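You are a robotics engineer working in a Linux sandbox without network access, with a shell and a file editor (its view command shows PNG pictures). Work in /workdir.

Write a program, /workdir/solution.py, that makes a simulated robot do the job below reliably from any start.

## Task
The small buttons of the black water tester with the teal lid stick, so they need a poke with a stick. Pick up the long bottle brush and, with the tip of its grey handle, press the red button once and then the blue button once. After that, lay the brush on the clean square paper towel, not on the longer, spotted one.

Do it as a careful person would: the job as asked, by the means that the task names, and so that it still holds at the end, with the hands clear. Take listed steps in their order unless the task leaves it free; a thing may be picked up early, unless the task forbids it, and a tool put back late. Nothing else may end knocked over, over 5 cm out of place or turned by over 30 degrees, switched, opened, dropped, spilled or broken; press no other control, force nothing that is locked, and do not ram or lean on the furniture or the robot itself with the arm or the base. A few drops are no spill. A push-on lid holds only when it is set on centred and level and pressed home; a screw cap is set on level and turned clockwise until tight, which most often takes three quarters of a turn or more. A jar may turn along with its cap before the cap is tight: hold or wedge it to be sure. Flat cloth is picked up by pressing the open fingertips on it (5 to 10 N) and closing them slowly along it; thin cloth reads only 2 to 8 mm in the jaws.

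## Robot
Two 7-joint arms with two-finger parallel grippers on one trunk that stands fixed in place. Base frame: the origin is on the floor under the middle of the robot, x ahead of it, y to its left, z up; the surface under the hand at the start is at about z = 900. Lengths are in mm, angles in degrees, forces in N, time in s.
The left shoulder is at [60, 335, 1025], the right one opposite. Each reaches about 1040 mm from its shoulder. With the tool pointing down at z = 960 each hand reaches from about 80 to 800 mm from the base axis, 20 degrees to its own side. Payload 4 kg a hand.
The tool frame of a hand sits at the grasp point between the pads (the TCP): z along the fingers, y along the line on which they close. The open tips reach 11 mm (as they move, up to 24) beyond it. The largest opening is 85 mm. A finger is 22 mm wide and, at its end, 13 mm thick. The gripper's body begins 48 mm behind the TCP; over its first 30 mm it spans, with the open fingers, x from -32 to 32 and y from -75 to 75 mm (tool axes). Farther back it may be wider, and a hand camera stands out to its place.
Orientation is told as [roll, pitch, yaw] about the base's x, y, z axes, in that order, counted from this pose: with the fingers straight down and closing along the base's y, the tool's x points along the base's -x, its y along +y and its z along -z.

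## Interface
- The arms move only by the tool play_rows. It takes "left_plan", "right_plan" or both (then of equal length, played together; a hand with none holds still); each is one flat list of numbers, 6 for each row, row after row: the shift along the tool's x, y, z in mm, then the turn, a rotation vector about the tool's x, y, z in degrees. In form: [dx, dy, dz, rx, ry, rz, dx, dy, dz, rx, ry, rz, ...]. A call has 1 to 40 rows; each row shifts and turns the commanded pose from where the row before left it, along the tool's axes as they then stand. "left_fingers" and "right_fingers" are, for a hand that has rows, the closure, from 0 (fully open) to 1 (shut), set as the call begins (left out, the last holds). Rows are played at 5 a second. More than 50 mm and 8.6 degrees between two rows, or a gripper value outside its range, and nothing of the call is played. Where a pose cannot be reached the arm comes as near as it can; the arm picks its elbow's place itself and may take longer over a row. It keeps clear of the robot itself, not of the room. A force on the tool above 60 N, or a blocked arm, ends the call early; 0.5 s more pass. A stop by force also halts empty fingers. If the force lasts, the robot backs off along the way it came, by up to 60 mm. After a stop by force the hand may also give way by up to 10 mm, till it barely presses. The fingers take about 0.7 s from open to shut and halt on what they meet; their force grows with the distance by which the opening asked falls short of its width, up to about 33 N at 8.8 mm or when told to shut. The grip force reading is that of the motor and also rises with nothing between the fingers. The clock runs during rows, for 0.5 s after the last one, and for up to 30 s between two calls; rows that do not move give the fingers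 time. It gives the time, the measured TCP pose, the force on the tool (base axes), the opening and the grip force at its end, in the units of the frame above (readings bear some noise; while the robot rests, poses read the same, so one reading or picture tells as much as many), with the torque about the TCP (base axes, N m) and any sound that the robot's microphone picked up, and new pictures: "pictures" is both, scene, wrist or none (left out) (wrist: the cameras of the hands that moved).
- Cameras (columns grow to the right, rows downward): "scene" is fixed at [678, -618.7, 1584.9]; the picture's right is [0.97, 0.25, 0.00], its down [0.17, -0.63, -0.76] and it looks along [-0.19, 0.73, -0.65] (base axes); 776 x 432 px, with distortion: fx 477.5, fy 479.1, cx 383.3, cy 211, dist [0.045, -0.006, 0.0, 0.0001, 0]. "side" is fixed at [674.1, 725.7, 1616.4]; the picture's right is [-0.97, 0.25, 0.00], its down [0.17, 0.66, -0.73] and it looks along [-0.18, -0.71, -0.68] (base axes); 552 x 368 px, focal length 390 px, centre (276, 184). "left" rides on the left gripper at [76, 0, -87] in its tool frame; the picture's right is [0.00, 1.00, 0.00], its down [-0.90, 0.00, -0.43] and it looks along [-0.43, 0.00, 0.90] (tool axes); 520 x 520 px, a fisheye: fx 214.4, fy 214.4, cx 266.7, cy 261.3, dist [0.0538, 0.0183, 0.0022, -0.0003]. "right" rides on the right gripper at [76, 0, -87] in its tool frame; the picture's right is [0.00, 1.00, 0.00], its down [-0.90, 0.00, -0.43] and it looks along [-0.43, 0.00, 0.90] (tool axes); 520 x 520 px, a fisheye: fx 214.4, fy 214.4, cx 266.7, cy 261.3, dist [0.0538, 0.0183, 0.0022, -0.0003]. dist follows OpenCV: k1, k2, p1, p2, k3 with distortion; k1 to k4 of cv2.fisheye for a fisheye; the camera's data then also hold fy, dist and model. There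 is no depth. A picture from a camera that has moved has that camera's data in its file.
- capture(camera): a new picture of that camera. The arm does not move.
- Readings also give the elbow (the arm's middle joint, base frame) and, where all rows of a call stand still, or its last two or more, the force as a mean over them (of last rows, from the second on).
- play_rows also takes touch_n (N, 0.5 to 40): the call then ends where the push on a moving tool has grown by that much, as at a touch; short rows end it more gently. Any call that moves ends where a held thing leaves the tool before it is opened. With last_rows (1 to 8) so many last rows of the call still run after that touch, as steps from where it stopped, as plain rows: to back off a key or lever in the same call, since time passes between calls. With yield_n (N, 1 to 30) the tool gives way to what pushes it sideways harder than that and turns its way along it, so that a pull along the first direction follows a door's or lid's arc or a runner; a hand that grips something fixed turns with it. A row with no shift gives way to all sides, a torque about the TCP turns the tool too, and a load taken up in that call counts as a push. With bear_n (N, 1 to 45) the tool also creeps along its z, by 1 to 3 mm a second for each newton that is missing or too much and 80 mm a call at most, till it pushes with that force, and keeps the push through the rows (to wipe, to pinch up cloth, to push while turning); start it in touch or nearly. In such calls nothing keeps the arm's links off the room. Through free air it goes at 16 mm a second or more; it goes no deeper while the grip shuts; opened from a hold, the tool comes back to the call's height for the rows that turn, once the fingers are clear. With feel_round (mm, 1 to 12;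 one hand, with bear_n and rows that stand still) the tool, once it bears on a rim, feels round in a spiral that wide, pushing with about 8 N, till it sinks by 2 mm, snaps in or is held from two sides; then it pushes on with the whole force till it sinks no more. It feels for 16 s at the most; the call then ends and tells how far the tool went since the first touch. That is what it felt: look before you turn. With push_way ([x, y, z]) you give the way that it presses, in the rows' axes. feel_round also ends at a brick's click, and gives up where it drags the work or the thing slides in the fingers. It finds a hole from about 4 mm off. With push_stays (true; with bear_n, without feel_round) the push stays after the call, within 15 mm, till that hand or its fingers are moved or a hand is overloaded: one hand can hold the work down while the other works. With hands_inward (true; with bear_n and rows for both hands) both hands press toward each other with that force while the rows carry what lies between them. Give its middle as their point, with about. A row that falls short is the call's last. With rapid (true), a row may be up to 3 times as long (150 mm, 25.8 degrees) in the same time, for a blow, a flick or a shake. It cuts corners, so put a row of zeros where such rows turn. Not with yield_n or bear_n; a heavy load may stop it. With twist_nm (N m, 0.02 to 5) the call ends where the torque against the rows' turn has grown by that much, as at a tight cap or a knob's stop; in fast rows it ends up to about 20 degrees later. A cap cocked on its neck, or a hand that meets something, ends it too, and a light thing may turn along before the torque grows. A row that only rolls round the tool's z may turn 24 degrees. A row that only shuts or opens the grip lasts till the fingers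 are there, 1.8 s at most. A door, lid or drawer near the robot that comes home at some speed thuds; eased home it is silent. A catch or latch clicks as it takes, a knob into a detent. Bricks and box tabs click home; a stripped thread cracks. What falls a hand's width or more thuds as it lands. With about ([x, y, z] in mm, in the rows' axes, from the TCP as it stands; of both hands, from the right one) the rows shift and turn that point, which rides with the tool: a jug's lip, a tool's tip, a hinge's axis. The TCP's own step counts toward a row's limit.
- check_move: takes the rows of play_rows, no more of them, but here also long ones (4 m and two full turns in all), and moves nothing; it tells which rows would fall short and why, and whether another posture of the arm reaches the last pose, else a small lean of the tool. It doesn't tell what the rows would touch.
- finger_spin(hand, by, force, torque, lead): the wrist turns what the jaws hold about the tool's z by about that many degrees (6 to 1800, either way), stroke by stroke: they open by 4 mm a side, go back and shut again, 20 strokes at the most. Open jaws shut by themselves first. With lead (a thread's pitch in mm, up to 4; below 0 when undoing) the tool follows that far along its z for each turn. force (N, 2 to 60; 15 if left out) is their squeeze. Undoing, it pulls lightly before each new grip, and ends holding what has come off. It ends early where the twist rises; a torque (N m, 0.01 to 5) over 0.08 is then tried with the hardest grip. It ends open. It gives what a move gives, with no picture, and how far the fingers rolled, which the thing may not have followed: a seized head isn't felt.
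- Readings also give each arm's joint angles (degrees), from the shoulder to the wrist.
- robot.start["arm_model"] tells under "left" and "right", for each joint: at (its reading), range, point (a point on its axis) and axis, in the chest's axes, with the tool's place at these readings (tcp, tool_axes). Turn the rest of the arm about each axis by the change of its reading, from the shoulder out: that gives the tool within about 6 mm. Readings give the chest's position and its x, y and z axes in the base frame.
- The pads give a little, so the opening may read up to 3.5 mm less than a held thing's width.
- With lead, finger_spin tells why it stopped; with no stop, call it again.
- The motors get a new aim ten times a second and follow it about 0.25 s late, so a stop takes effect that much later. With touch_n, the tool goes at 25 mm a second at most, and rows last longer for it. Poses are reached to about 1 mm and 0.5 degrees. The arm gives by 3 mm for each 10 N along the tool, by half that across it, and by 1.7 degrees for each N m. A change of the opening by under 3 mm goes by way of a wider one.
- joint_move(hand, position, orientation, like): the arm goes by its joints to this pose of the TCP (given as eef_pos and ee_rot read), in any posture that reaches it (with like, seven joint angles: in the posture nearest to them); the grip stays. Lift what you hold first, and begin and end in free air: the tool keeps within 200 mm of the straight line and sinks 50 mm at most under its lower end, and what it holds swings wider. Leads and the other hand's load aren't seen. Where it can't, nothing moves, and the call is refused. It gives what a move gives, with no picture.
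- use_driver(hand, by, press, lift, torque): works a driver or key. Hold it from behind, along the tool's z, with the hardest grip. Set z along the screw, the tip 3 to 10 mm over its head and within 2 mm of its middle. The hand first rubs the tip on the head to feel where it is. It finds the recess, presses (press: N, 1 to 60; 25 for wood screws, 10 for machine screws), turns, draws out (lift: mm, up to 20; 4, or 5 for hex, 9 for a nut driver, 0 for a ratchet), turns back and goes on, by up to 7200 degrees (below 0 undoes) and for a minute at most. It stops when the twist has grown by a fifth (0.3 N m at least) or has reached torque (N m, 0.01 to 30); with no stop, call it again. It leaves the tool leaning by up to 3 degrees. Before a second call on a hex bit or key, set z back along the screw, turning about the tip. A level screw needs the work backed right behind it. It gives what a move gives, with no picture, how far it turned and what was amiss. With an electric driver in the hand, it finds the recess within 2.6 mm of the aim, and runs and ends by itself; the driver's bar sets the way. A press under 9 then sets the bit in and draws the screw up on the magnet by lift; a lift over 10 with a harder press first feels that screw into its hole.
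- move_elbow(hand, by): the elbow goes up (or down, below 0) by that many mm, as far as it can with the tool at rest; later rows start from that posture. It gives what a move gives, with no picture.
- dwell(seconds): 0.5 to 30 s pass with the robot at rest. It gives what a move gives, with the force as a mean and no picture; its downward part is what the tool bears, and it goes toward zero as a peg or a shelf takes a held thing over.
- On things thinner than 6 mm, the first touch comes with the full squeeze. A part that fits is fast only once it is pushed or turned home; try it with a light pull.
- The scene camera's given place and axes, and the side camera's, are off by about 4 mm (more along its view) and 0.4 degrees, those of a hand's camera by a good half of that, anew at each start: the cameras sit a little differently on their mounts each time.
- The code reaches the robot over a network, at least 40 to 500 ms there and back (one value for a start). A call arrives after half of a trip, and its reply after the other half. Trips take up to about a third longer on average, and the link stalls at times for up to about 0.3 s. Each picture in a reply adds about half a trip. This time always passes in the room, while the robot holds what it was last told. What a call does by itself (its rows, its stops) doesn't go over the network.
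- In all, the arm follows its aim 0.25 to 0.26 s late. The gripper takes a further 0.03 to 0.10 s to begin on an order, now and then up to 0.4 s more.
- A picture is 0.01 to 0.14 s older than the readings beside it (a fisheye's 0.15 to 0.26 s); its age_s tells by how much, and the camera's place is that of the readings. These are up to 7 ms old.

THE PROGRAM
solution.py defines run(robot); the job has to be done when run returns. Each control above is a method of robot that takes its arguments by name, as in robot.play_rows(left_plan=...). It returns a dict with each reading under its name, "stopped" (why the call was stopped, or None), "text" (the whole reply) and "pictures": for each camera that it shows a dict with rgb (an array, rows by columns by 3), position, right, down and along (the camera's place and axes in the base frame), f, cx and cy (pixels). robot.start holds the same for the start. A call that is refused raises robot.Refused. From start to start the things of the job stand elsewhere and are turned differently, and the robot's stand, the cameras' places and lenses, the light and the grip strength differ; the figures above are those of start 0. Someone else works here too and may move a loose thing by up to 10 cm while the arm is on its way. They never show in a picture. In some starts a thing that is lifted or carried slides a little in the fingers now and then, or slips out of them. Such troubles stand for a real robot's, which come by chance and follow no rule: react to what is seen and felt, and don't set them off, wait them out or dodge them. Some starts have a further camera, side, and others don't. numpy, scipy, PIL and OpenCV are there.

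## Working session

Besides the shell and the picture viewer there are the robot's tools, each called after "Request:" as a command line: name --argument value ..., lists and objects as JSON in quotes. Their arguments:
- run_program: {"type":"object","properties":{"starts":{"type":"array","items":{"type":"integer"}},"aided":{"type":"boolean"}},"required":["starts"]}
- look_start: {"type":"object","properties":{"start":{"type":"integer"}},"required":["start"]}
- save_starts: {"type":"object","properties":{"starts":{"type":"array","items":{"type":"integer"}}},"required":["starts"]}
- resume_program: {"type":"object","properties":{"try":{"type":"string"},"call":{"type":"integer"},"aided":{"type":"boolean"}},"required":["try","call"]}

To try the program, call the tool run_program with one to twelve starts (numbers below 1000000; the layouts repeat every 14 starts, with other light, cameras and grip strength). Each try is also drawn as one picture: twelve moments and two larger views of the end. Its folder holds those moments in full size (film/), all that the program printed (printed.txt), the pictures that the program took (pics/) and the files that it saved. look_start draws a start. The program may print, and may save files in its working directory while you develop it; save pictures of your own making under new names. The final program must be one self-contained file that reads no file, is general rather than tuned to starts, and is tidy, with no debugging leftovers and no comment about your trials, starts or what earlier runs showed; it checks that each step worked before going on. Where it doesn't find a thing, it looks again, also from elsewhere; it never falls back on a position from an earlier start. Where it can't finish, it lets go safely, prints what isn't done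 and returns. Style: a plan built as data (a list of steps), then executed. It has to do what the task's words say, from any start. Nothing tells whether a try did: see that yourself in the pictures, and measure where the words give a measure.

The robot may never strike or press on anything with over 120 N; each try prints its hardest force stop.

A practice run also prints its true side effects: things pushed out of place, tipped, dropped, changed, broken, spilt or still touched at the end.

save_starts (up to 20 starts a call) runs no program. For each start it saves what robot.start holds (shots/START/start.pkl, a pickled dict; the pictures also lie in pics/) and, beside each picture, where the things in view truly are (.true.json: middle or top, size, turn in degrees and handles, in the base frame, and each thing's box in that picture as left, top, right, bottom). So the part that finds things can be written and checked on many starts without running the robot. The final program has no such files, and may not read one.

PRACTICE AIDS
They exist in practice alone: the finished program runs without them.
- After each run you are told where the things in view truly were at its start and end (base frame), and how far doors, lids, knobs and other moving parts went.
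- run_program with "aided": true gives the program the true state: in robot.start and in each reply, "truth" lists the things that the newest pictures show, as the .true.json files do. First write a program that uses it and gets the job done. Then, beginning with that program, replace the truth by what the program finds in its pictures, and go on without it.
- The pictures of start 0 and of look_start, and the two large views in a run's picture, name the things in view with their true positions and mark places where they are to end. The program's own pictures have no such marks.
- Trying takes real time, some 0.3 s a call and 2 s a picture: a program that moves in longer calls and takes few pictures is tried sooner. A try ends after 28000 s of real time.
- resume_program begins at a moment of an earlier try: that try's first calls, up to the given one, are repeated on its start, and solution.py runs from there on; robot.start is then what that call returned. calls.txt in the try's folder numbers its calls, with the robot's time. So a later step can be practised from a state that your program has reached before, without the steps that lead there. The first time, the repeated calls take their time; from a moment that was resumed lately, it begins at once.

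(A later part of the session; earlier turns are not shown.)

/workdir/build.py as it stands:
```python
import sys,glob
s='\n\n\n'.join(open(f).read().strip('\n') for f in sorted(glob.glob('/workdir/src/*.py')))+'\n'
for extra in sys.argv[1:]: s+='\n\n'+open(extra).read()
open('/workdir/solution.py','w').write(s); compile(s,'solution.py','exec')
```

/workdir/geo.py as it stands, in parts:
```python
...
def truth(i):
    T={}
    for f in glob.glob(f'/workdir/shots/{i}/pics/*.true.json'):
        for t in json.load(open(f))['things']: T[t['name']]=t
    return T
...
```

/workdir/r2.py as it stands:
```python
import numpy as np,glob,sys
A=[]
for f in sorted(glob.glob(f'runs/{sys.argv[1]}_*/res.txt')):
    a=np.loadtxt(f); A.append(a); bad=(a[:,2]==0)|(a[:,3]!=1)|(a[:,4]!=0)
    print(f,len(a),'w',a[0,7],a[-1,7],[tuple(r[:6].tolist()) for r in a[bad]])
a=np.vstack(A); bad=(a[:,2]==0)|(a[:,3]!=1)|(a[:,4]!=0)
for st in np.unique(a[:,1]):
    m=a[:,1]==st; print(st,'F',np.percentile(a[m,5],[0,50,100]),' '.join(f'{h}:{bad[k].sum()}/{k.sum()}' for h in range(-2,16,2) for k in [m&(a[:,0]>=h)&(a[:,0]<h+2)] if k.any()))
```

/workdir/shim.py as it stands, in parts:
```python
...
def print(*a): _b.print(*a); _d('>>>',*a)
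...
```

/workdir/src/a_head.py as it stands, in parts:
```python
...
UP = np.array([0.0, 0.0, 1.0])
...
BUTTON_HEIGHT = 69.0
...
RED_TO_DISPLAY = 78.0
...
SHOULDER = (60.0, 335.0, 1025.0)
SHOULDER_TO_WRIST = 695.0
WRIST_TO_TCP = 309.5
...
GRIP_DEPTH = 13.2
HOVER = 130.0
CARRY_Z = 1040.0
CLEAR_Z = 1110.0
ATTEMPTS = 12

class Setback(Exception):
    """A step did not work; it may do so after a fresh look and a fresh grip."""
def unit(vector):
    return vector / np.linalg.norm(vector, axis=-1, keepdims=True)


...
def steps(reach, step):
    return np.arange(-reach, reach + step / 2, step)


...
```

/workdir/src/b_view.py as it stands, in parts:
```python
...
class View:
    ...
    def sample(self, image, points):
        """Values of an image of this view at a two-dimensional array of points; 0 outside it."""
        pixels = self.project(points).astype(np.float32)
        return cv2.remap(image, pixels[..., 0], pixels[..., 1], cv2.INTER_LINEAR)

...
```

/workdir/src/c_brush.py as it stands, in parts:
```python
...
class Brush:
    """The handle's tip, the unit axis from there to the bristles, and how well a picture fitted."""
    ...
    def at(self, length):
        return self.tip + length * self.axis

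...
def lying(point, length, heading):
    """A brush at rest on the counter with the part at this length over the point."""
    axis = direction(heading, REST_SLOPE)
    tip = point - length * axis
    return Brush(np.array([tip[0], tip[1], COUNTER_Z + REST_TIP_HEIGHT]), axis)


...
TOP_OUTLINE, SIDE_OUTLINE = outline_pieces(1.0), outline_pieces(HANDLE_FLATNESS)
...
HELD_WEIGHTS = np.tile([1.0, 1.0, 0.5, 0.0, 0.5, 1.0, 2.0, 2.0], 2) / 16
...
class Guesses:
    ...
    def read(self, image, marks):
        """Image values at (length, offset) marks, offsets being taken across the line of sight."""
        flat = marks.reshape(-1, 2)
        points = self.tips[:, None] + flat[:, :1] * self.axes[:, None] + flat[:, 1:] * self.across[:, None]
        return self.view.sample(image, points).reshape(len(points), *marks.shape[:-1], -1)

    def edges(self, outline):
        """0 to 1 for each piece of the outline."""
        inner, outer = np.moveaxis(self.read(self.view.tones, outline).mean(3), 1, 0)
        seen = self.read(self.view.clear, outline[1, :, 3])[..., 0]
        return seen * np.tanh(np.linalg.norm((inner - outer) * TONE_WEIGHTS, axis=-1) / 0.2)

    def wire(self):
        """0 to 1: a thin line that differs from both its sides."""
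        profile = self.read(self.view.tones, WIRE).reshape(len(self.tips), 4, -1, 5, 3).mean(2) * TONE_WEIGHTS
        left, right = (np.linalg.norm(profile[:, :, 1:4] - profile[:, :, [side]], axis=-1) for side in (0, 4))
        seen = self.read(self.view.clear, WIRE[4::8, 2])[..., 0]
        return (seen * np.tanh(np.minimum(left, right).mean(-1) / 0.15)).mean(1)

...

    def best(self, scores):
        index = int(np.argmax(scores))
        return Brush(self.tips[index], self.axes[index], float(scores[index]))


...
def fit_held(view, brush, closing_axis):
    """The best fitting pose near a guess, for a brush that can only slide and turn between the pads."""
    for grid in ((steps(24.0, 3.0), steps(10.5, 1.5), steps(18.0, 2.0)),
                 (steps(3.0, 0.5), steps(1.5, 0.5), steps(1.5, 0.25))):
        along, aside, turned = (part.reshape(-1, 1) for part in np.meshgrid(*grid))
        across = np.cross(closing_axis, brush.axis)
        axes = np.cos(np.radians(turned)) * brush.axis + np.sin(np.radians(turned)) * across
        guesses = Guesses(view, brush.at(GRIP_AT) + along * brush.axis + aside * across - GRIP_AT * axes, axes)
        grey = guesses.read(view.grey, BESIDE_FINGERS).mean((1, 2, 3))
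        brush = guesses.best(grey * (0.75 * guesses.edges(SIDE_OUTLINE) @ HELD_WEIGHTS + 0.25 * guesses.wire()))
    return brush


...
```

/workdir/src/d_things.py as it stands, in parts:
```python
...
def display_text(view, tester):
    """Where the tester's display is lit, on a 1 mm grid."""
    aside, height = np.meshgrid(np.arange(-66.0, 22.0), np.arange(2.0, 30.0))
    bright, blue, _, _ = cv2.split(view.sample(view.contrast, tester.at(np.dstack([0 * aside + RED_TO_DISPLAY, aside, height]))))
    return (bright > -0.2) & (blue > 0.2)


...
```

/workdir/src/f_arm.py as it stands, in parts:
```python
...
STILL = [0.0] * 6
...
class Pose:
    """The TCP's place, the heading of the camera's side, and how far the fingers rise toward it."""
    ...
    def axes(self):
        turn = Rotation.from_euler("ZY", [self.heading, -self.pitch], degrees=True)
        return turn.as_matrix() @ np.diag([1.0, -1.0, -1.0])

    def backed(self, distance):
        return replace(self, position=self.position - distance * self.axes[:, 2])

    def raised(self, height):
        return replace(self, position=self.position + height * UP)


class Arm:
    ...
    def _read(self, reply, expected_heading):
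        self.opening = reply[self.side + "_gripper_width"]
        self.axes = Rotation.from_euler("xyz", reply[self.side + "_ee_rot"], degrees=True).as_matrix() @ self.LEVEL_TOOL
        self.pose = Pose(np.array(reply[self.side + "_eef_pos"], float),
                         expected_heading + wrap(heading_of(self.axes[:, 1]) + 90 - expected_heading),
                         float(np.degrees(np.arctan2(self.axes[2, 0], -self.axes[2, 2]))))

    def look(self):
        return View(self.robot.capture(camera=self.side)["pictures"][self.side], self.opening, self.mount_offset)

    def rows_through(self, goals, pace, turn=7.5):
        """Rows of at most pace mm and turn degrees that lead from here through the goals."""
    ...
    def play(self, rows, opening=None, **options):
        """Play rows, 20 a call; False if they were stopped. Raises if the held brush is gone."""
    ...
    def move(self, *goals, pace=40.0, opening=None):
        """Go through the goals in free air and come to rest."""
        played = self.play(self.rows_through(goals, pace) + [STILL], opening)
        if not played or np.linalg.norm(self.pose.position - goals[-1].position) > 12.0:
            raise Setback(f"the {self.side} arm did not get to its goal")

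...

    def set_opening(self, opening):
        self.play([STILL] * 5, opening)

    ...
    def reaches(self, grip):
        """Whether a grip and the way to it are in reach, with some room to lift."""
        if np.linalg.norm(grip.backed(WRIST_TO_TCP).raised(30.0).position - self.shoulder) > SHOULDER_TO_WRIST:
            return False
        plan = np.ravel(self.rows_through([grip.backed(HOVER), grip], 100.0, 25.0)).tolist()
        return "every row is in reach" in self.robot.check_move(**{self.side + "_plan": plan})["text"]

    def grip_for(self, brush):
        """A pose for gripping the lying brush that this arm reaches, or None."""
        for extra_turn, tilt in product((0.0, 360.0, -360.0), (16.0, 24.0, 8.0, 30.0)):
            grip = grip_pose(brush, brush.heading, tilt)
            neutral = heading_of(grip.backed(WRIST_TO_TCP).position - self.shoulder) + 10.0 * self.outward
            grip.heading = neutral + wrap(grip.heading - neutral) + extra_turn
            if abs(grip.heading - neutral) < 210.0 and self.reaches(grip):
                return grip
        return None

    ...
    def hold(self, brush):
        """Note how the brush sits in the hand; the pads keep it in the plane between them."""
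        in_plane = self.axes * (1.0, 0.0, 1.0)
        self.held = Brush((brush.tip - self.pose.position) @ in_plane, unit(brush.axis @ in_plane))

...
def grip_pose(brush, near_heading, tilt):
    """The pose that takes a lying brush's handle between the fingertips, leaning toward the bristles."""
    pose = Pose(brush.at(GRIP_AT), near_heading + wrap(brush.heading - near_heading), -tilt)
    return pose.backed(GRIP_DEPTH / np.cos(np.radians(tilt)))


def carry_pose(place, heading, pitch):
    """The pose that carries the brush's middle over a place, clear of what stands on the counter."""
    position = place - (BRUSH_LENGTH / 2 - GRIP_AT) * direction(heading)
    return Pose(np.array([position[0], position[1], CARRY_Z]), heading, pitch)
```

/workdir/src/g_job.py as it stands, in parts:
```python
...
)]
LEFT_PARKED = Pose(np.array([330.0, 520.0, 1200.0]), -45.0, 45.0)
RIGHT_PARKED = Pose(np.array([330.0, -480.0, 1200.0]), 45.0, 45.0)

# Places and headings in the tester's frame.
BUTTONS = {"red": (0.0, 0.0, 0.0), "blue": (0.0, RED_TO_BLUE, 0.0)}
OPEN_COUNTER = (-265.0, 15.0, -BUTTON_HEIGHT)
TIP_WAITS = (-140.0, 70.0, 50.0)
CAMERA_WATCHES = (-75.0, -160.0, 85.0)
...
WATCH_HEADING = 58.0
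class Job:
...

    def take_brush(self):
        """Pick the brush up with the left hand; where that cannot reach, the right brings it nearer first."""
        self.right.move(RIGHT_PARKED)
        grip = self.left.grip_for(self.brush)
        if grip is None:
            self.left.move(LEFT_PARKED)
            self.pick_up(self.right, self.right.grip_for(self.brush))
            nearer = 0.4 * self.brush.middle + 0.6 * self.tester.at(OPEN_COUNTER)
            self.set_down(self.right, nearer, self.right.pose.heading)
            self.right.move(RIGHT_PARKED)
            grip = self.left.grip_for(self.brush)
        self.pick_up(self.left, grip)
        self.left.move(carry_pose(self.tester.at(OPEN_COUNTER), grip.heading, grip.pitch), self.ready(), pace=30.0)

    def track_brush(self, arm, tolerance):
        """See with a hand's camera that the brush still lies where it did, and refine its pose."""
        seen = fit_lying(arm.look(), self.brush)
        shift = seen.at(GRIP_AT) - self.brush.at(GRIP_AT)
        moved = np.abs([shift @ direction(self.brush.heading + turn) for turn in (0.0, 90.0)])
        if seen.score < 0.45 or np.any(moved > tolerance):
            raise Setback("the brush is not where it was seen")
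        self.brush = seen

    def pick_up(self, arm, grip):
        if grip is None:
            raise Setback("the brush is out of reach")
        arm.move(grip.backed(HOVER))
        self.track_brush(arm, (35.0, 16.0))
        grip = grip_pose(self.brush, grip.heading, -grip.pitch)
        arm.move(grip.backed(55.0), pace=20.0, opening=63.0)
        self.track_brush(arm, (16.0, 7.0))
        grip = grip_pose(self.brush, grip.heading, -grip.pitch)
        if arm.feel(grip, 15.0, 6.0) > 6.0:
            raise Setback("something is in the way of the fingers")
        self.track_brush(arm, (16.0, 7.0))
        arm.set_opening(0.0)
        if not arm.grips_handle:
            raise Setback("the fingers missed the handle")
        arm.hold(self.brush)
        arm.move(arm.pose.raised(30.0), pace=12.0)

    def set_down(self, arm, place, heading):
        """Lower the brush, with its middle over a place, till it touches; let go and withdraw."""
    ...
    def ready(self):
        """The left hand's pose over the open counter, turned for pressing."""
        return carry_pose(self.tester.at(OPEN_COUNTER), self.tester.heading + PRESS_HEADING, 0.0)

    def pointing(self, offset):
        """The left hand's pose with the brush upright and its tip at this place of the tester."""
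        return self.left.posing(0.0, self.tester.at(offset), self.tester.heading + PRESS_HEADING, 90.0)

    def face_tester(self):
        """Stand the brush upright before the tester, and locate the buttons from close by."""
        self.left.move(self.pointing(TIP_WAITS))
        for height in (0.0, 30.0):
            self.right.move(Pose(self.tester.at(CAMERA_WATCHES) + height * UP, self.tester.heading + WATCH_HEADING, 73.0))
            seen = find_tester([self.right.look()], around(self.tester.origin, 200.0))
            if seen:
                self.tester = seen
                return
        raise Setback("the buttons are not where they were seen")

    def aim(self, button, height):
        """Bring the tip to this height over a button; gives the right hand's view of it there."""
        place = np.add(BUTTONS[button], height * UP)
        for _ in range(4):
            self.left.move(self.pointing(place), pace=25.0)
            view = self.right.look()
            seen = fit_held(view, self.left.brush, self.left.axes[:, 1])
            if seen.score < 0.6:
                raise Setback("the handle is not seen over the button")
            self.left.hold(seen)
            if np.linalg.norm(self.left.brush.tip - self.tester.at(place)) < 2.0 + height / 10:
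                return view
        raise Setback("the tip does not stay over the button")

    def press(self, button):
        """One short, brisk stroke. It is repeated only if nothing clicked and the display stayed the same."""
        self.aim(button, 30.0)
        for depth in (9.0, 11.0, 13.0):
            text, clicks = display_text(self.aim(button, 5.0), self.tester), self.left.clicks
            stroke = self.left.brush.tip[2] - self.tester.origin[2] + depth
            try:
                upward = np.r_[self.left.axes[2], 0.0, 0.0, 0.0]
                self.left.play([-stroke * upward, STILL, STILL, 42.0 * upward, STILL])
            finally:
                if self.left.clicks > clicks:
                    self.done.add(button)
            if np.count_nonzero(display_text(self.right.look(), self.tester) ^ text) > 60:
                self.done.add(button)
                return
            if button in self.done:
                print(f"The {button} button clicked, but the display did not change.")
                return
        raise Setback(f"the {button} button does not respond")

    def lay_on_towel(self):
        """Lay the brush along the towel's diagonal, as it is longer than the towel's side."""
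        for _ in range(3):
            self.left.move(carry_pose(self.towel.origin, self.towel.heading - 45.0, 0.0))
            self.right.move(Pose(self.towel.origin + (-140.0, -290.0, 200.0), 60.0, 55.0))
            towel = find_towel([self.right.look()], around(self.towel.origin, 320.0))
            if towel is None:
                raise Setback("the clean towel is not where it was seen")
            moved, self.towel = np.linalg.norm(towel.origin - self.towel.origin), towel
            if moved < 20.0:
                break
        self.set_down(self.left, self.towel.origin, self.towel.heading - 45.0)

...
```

View /workdir/start0/pics/000_scene.png

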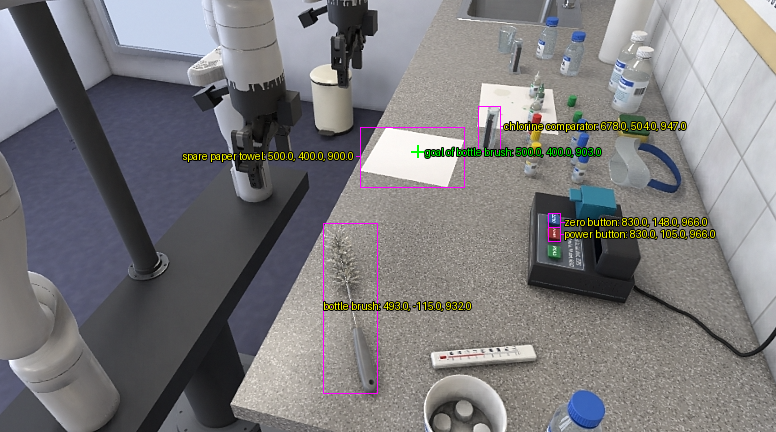

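```bash
cd /workdir && cp -r src src_bak1 && python - <<'EOF'
import re
def sub(f,a,b):
    s=open(f).read(); assert s.count(a)==1,(f,a,s.count(a)); open(f,'w').write(s.replace(a,b))
# soft argmax
sub('src/c_brush.py','''    def best(self, scores):
        index = int(np.argmax(scores))
        return Brush(self.tips[index], self.axes[index], float(scores[index]))
''','''    def best(self, scores, tolerance=1e-6):
        """The mean of the guesses that score within about tolerance of the top."""
        weights = np.exp((scores - scores.max()) / tolerance)
        return Brush(np.average(self.tips, 0, weights), unit(weights @ self.axes), float(scores.max()))
''')
sub('src/c_brush.py','''    for grid in ((steps(24.0, 3.0), steps(10.5, 1.5), steps(18.0, 2.0)),
                 (steps(3.0, 0.5), steps(1.5, 0.5), steps(1.5, 0.25))):
''','''    for *grid, tolerance in ((steps(24.0, 3.0), steps(10.5, 1.5), steps(18.0, 2.0), 1e-6),
                             (steps(5.0, 0.5), steps(2.5, 0.5), steps(2.0, 0.5), 0.02)):
''')
sub('src/c_brush.py','''        brush = guesses.best(grey * (0.75 * guesses.edges(SIDE_OUTLINE) @ HELD_WEIGHTS + 0.25 * guesses.wire()))
''','''        shape = 0.75 * guesses.edges(SIDE_OUTLINE) @ HELD_WEIGHTS + 0.25 * guesses.wire()
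        brush = guesses.best(grey * shape, tolerance)
''')
sub('src/d_things.py','''    bright, blue, _, _ = cv2.split(view.sample(view.contrast, tester.at(np.dstack([0 * aside + RED_TO_DISPLAY, aside, height]))))
''','''    display = tester.at(np.dstack([np.full_like(aside, RED_TO_DISPLAY), aside, height]))
    bright, blue, _, _ = cv2.split(view.sample(view.contrast, display))
''')
sub('src/f_arm.py','''        if np.linalg.norm(grip.backed(WRIST_TO_TCP).raised(30.0).position - self.shoulder) > SHOULDER_TO_WRIST:
            return False
        plan = np.ravel(self.rows_through([grip.backed(HOVER), grip], 100.0, 25.0)).tolist()
''','''        wrists = [grip.backed(WRIST_TO_TCP).raised(55.0), grip.backed(WRIST_TO_TCP + HOVER)]
        if max(np.linalg.norm(wrist.position - self.shoulder) for wrist in wrists) > SHOULDER_TO_WRIST:
            return False
        plan = np.ravel(self.rows_through([grip.backed(HOVER + 15.0), grip], 100.0, 25.0)).tolist()
''')
sub('src/f_arm.py','''    def grip_for(self, brush):
        """A pose for gripping the lying brush that this arm reaches, or None."""
        for extra_turn, tilt in product((0.0, 360.0, -360.0), (16.0, 24.0, 8.0, 30.0)):
''','''    def grip_for(self, brush, tilts):
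        """A pose with one of these tilts for gripping the lying brush that this arm reaches, or None."""
        for extra_turn, tilt in product((0.0, 360.0, -360.0), tilts):
''')
EOF
grep -n "start26\|hover" -r /dev/null; cut -c1-190 runs/023_start26/dev.txt | head -40
```

```text
    #3 mount_offset [ 0.3  1.5 -0.9] (0.3s)
    #3 mount_offset [ 3.2  2.6 -4.6] (0.0s)
[8.9] survey joint r n=0 p=[ 370 -200 1170] F=[-0.3, -0.3, 1.1] w=85.0 q=[ 19 -18  -6 106   3  63 -10] e=[ -61 -374 1424]  
[10.0] survey play_ r n=2 p=[ 370 -199 1171] F=[-0.1, 0.5, -0.3] w=85.0 q=[ 19 -18  -7 105   4  63 -11] e=[ -61 -374 1424]  
[19.4] survey joint l n=0 p=[ 370  200 1170] F=[1.1, -0.7, -0.2] w=85.3 q=[  8 -16 -20 103   9  66 -30] e=[ -58  356 1426]  
[20.5] survey play_ l n=2 p=[ 370  200 1170] F=[-0.9, 0.2, 0.0] w=85.3 q=[  8 -17 -21 104   9  66 -31] e=[ -62  355 1428]  
    #7 find_tester score 0.00 at [879.5  55.  969. ] hd 0.3 ERR [-0.5 -0.   0. ] (7.2s)
    #7 find_towel score 0.91 at [549.7 349.8 900. ] hd -3.0 ERR [-0.3 -0.2  0. ] (1.0s)
    #7 spot_brush score 3.04 tip [497.4  82.5 908.7] hd -10 ERR [10.8  2.8  0.3] 3.0 (1.3s)
[33.1] take_brush play_ r n=9 p=[ 331 -481 1199] F=[-0.6, 0.0, 0.4] w=85.0 q=[ 54 -48  59  95   7  82  52] e=[-116 -587 1309]  
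    check left hand would fall short: row 3, 4 (row 3: joint 6 at its end (1 is at the shoulder); short by 25.0 mm and 4.0 degrees; another posture of the arm reaches the last pose)
    check every row is in reach
[36.0] take_brush.pick_up play_ l n=8 p=[ 585   66 1056] F=[-0.2, -0.4, 0.0] w=85.3 q=[ 21  51 -20  28  14 110 -21] e=[ 368  220 1293]  
    #8 fit_lying score 0.86 tip [487.   80.4 908.7] hd -8 shift [-10.4  -2.1   0. ] 2.5 ERR [0.4 0.7 0.3] 0.5 (0.3s)
[38.1] take_brush.pick_up play_ l n=5 p=[562  70 984] F=[0.3, 0.2, 0.4] w=63.2 q=[ 17  46 -21  51  11  92 -26] e=[ 351  245 1316]  
    #9 fit_lying score 0.15 tip [516.3  88.  908.7] hd -10 shift [29.3  7.6  0. ] 2.0 ERR [ 31.8 -74.7   0.3] 3.5 (0.3s)
>>> Setback: the brush is not where it was seen.
[40.4] let_go play_ l n=6 p=[ 506  101 1108] F=[0.5, 1.1, -0.1] w=63.2 q=[ 16  35 -24  50  10 105 -27] e=[ 294  270 1372]  
[41.4] let_go play_ r n=2 p=[ 331 -481 1198] F=[-0.2, 0.5, 0.1] w=85.0 q=[ 54 -48  59  95   6  82  52] e=[-116 -590 1309]  
[44.6] survey joint l n=0 p=[ 370  200 1170] F=[-0.2, 0.1, -0.3] w=63.2 q=[  7 -17 -21 104   9  66 -30] e=[ -60  350 1424]  
[45.6] survey play_ l n=2 p=[ 371  199 1170] F=[0.4, -0.2, -0.4] w=85.3 q=[  7 -16 -21 103   8  66 -30] e=[ -61  350 1428]  
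[49.5] survey joint r n=0 p=[ 370 -200 1169] F=[0.0, 0.1, -0.1] w=85.0 q=[ 21 -18  -5 106   4  63 -12] e=[ -57 -380 1427]  
[50.6] survey play_ r n=2 p=[ 370 -200 1171] F=[-0.2, -0.1, -0.5] w=85.0 q=[ 21 -18  -4 105   4  63 -12] e=[ -60 -381 1426]  
    #13 find_tester score 0.00 at [879.4  55.1 969. ] hd 0.4 ERR [-0.6  0.1  0. ] (2.4s)
    #13 find_towel score 0.91 at [549.7 349.8 900. ] hd -3.0 ERR [-0.3 -0.2  0. ] (0.3s)
    #13 spot_brush score 2.90 tip [492.9 161.  908.7] hd -5 ERR [ 8.4 -1.7  0.3] 1.0 (1.4s)
[57.8] take_brush play_ r n=9 p=[ 331 -481 1201] F=[-1.0, 0.2, 0.1] w=85.0 q=[ 54 -47  60  94   5  82  53] e=[-115 -580 1316]  
    check every row is in reach
[60.6] take_brush.pick_up play_ l n=8 p=[ 600  154 1055] F=[-0.2, -0.1, -0.1] w=85.3 q=[ 12  54 -21  23  12 117 -18] e=[ 392  264 1277]  
    #14 fit_lying score 0.88 tip [483.3 165.2 908.7] hd -7 shift [-9.6  4.1  0. ] 2.0 ERR [-1.2  2.4  0.3] 1.0 (0.2s)
[62.4] take_brush.pick_up play_ l n=6 p=[ 600  154 1055] F=[-0.2, 0.3, -0.2] w=63.4 q=[ 12  54 -21  23  12 117 -18] e=[ 393  264 1276]  
>>> Setback: the left arm did not get to its goal.
[63.5] let_go play_ l n=3 p=[ 599  154 1061] F=[0.1, 0.6, 0.5] w=63.4 q=[ 15  53  -8  23   3 118 -15] e=[ 381  249 1281]  
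[64.5] let_go play_ r n=2 p=[ 331 -481 1202] F=[0.2, -0.9, 0.1] w=85.0 q=[ 53 -47  59  94   5  82  53] e=[-114 -577 1313]  
[68.9] survey joint l n=0 p=[ 370  200 1170] F=[-0.2, 0.4, -0.4] w=63.4 q=[  8 -16 -20 103   9  66 -31] e=[ -57  353 1430]  
[69.9] survey play_ l n=2 p=[ 370  200 1170] F=[0.0, -0.3, 0.1] w=85.2 q=[  9 -16 -20 104  10  66 -31] e=[ -57  353 1430]  
[73.9] survey joint r n=0 p=[ 371 -200 1169] F=[-0.2, -0.2, -0.5] w=85.0 q=[ 20 -18  -5 106   4  63 -12] e=[ -59 -381 1422]  
[75.0] survey play_ r n=2 p=[ 370 -201 1170] F=[0.5, 0.2, 0.7] w=85.0 q=[ 20 -18  -5 106   4  63 -12] e=[ -63 -382 1423]  
    #18 find_tester score 0.00 at [879.4  55.1 969. ] hd 0.4 ERR [-0.6  0.1  0. ] (2.8s)
    #18 find_towel score 0.91 at [549.7 349.8 900. ] hd -3.0 ERR [-0.3 -0.2  0. ] (0.3s)
```

```bash
cd /workdir && python - <<'EOF'
from geo import *
exec('\n\n'.join(open(f).read() for f in sorted(__import__('glob').glob('/workdir/src/[a-f]_*.py'))))
S=np.array(SHOULDER)
for i in range(14):
    t=truth(i)['bottle brush']; b=lying(np.array(t['handles'][0],float),55,t['yaw'])
    out=[]
    for tilt in (16,24,8,30):
        g=grip_pose(b,b.heading,tilt)
        out.append([int(np.linalg.norm(w.position-S)) for w in (g.backed(WRIST_TO_TCP).raised(30),g.backed(WRIST_TO_TCP+HOVER))])
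    print(i,out)
b=lying(np.array([483.3,165.2,908]),0,-7);g=grip_pose(b,b.heading,16);print([int(np.linalg.norm(w.position-S)) for w in (g.backed(WRIST_TO_TCP).raised(30),g.backed(WRIST_TO_TCP+HOVER))])
EOF
```

```text
0 [[674, 681], [630, 621], [717, 740], [597, 575]]
1 [[526, 546], [483, 489], [569, 602], [451, 445]]
2 [[720, 738], [693, 701], [748, 775], [673, 675]]
3 [[618, 636], [583, 589], [653, 683], [557, 555]]
4 [[630, 641], [588, 584], [671, 698], [556, 540]]
5 [[480, 550], [498, 573], [462, 528], [511, 590]]
6 [[526, 603], [558, 644], [491, 560], [582, 673]]
7 [[581, 596], [538, 537], [624, 653], [505, 492]]
8 [[569, 641], [599, 679], [538, 601], [620, 706]]
9 [[617, 633], [579, 582], [655, 684], [551, 543]]
10 [[523, 594], [546, 623], [499, 563], [563, 645]]
11 [[675, 697], [651, 666], [699, 730], [634, 644]]
12 [[683, 751], [717, 795], [647, 705], [741, 826]]
13 [[673, 688], [640, 644], [706, 733], [616, 612]]
[651, 721]
```

```bash
cd /workdir && python - <<'EOF'
def sub(f,a,b):
    s=open(f).read(); assert s.count(a)==1,(f,a,s.count(a)); open(f,'w').write(s.replace(a,b))
sub('src/f_arm.py','raised(55.0), grip','raised(70.0), grip')
sub('src/a_head.py','SHOULDER_TO_WRIST = 695.0','SHOULDER_TO_WRIST = 711.0')
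sub('src/a_head.py','''HOVER = 130.0
''','''HOVER = 130.0
STROKE = 28.0
RELEASE_STROKE = 42.0
''')
sub('src/f_arm.py','''        self.axes = Rotation.from_euler("xyz", reply[self.side + "_ee_rot"], degrees=True).as_matrix() @ self.LEVEL_TOOL
''','''        turn = Rotation.from_euler("xyz", reply[self.side + "_ee_rot"], degrees=True)
        self.axes = turn.as_matrix() @ self.LEVEL_TOOL
''')
sub('src/f_arm.py','''    def set_opening(self, opening):
''','''    def jab(self, rise):
        """Go straight up, or down, in a single row."""
        self.play([[*rise * self.axes[2], 0.0, 0.0, 0.0], STILL, STILL])

    def park(self):
        self.move(Pose(np.array([330.0, 20.0 + 500.0 * self.outward, 1200.0]), -45.0 * self.outward, 45.0))

    def set_opening(self, opening):
''')
g='src/g_job.py'
sub(g,'''LEFT_PARKED = Pose(np.array([330.0, 520.0, 1200.0]), -45.0, 45.0)
RIGHT_PARKED = Pose(np.array([330.0, -480.0, 1200.0]), 45.0, 45.0)
''','''
# Leaning toward the bristles, the hand stays above the tester when the brush is upright.
WORKING_TILTS = (16.0, 24.0, 8.0, 30.0)
FETCHING_TILTS = (16.0, 0.0, 30.0, -15.0, -30.0)
''')
s=open(g).read()
a=s.index('    def take_brush'); b=s.index('    def track_brush')
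s=s[:a]+'''    def take_brush(self):
        """Pick the brush up with the left hand, and bring it over the open counter."""
        self.right.park()
        grip = self.left.grip_for(self.brush, WORKING_TILTS)
        if grip is None:
            self.fetch_brush()
            self.right.park()
            grip = self.left.grip_for(self.brush, WORKING_TILTS)
        if grip is None:
            raise Setback("the left hand cannot reach the brush")
        self.pick_up(self.left, grip)
        self.left.move(carry_pose(self.tester.at(OPEN_COUNTER), grip.heading, grip.pitch), self.ready(), pace=30.0)

    def fetch_brush(self):
        """With any grip that reaches it, lay the brush crosswise between the robot and the tester."""
        place = self.tester.at(HANDOVER) * (1.0, 0.0, 1.0)
        for arm in sorted(self.arms, key=lambda arm: np.linalg.norm(self.brush.middle - arm.shoulder)):
            (self.right if arm is self.left else self.left).park()
            grip = arm.grip_for(self.brush, FETCHING_TILTS)
            if grip is not None:
                self.pick_up(arm, grip)
                heading = -70.0 * arm.outward
                arm.move(carry_pose(place, grip.heading, grip.pitch), carry_pose(place, heading, grip.pitch), pace=30.0)
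                self.set_down(arm, place, heading)
                return
        raise Setback("the brush is out of reach")

'''+s[b:]
s=s.replace('''        if grip is None:
            raise Setback("the brush is out of reach")
        arm.move(grip.backed(HOVER))''','''        arm.move(grip.backed(HOVER))''')
s=s.replace('self.right.move(RIGHT_PARKED)','self.right.park()')
s=s.replace('''TIP_WAITS =''','''HANDOVER = (-320.0, 0.0, -BUTTON_HEIGHT)
TIP_WAITS =''')
s=s.replace('''            self.right.move(Pose(self.tester.at(CAMERA_WATCHES) + height * UP, self.tester.heading + WATCH_HEADING, 73.0))
''','''            watching = Pose(self.tester.at(CAMERA_WATCHES), self.tester.heading + WATCH_HEADING, 73.0)
            self.right.move(watching.raised(height))
''')
a=s.index('    def aim'); b=s.index('    def lay_on_towel')
s=s[:a]+'''    def aim(self, button, height):
        """Bring the tip to this height over a button; gives the right hand's view of it there."""
        place = np.add(BUTTONS[button], height * UP)
        for slack in (2.0, 2.5, 3.0, 4.0, 5.0):
            self.left.move(self.pointing(place), pace=25.0)
            view = self.right.look()
            seen = fit_held(view, self.left.brush, self.left.axes[:, 1])
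            if seen.score < 0.6:
                raise Setback("the handle is not seen over the button")
            self.left.hold(seen)
            if np.linalg.norm(self.left.brush.tip - self.tester.at(place)) < slack + height / 10:
                return view
        raise Setback("the tip does not stay over the button")

    def press(self, button):
        """One brisk stroke from close by, repeated only if nothing clicked and the display stayed the same."""
        text, clicks = display_text(self.aim(button, 30.0), self.tester), self.left.clicks
        for _ in range(3):
            try:
                self.aim(button, 5.0)
                if self.left.clicks == clicks:
                    self.left.jab(-STROKE)
                self.left.jab(RELEASE_STROKE)
            finally:
                if self.left.clicks > clicks:
                    self.done.add(button)
            if np.count_nonzero(display_text(self.right.look(), self.tester) ^ text) > 60:
                self.done.add(button)
                return
            if button in self.done:
                print(f"The {button} button clicked, but the display did not change.")
                return
        raise Setback(f"the {button} button does not respond")

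'''+s[b:]
open(g,'w').write(s)
EOF
python build.py shim.py && awk 'length>120{print FILENAME": "FNR}' src/*.py
```

```text
(no output)
```

```bash
cd /workdir && python r2.py 025; head -12 runs/025_start20/res.txt
```

```text
runs/025_start20/res.txt 90 w 24.2 20.6 [(10.8, 18.0, 0.0, 1.0, 0.0, 2.0), (11.9, 18.0, 0.0, 1.0, 0.0, 0.9), (21.8, 18.0, 0.0, 0.0, 0.0, -0.8), (23.0, 18.0, 0.0, 0.0, 0.0, -1.2), (20.0, 25.0, 0.0, 0.0, 0.0, 0.7), (19.4, 18.0, 0.0, 0.0, 0.0, -1.5)]
runs/025_start23/res.txt 90 w 24.0 21.3 [(10.1, 18.0, 0.0, 1.0, 0.0, 1.8), (10.8, 25.0, 0.0, 1.0, 0.0, 6.7), (1.1, 18.0, 0.0, 1.0, 0.0, 9.9), (5.6, 18.0, 0.0, 2.0, 0.0, 7.3)]
runs/025_start24/res.txt 90 w 24.6 23.2 [(11.6, 18.0, 0.0, 1.0, 0.0, 1.8), (11.0, 18.0, 0.0, 1.0, 0.0, 1.2)]
runs/025_start28/res.txt 90 w 24.3 20.5 [(24.5, 25.0, 0.0, 0.0, 0.0, 0.3), (20.0, 18.0, 0.0, 0.0, 0.0, -0.2), (14.4, 18.0, 0.0, 0.0, 0.0, -0.1), (12.1, 18.0, 0.0, 0.0, 0.0, -0.7), (15.4, 25.0, 0.0, 1.0, 0.0, 0.1), (16.9, 18.0, 0.0, 0.0, 0.0, -0.3), (17.8, 18.0, 0.0, 0.0, 0.0, -0.1), (19.0, 18.0, 0.0, 0.0, 0.0, -0.5), (10.6, 25.0, 0.0, 2.0, 0.0, 1.3), (14.3, 33.0, 0.0, 2.0, 0.0, 0.8), (20.8, 18.0, 0.0, 0.0, 0.0, -0.9), (17.7, 25.0, 0.0, 0.0, 0.0, -0.3), (15.2, 33.0, 0.0, 2.0, 0.0, 1.0), (8.1, 18.0, 0.0, 0.0, 0.0, -0.3), (15.0, 25.0, 0.0, 0.0, 0.0, -0.3), (4.5, 18.0, 0.0, 0.0, 0.0, 0.5), (6.9, 25.0, 1.0, 0.0, 0.0, -0.3), (9.4, 18.0, 0.0, 0.0, 0.0, -0.8), (13.5, 25.0, 0.0, 0.0, 0.0, -0.8), (7.8, 18.0, 0.0, 0.0, 0.0, -0.4), (15.3, 25.0, 0.0, 0.0, 0.0, -0.9), (12.4, 18.0, 0.0, 0.0, 0.0, 0.1), (11.5, 33.0, 0.0, 0.0, 0.0, 0.0), (8.7, 18.0, 0.0, 0.0, 0.0, -1.3), (6.6, 18.0, 0.0, 0.0, 0.0, -1.4), (6.5, 25.0, 0.0, 0.0, 0.0, -0.3), (10.4, 33.0, 0.0, 0.0, 0.0, 0.4)]
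runs/025_start31/res.txt 90 w 24.0 23.6 [(12.8, 33.0, 0.0, 2.0, 0.0, 15.6), (13.4, 25.0, 1.0, 3.0, 0.0, 5.8), (8.2, 18.0, 0.0, 1.0, 0.0, 1.5), (3.3, 25.0, 0.0, 1.0, 0.0, 14.2), (9.9, 33.0, 0.0, 2.0, 0.0, 15.7), (8.5, 33.0, 0.0, 1.0, 0.0, 17.7), (8.0, 18.0, 0.0, 2.0, 0.0, 2.7), (13.1, 18.0, 0.0, 0.0, 1.0, 0.7), (10.8, 18.0, 0.0, 1.0, 0.0, 1.9)]
18.0 F [-1.5   3.35 11.8 ] 0:1/4 2:0/11 4:2/31 6:2/26 8:5/35 10:6/25 12:3/8 14:1/2
25.0 F [-0.9  9.5 17.9] 0:0/7 2:1/14 4:0/21 6:2/27 8:0/28 10:2/25 12:2/19 14:3/6
33.0 F [ 0.   16.45 24.6 ] 0:0/1 2:0/19 4:0/23 6:0/19 8:2/32 10:2/26 12:1/13 14:2/10
2.6 18.0 1.0 1.0 0.0 8.8 9.4 24.2
8.4 25.0 1.0 1.0 0.0 10.7 15.8 24.2
5.4 33.0 1.0 1.0 0.0 19.1 12.3 24.2
7.9 18.0 1.0 1.0 0.0 4.4 13.8 24.2
6.1 25.0 1.0 1.0 0.0 13.1 13.1 24.2
5.9 33.0 1.0 1.0 0.0 20.0 12.9 24.2
9.2 18.0 1.0 1.0 0.0 3.0 15.3 24.2
10.5 25.0 1.0 1.0 0.0 6.4 17.9 24.2
9.8 33.0 1.0 1.0 0.0 15.6 16.4 24.2
4.9 18.0 1.0 1.0 0.0 5.5 12.5 24.2
8.5 25.0 1.0 1.0 0.0 10.4 15.8 24.2
5.0 33.0 1.0 1.0 0.0 18.6 13.8 24.2
```

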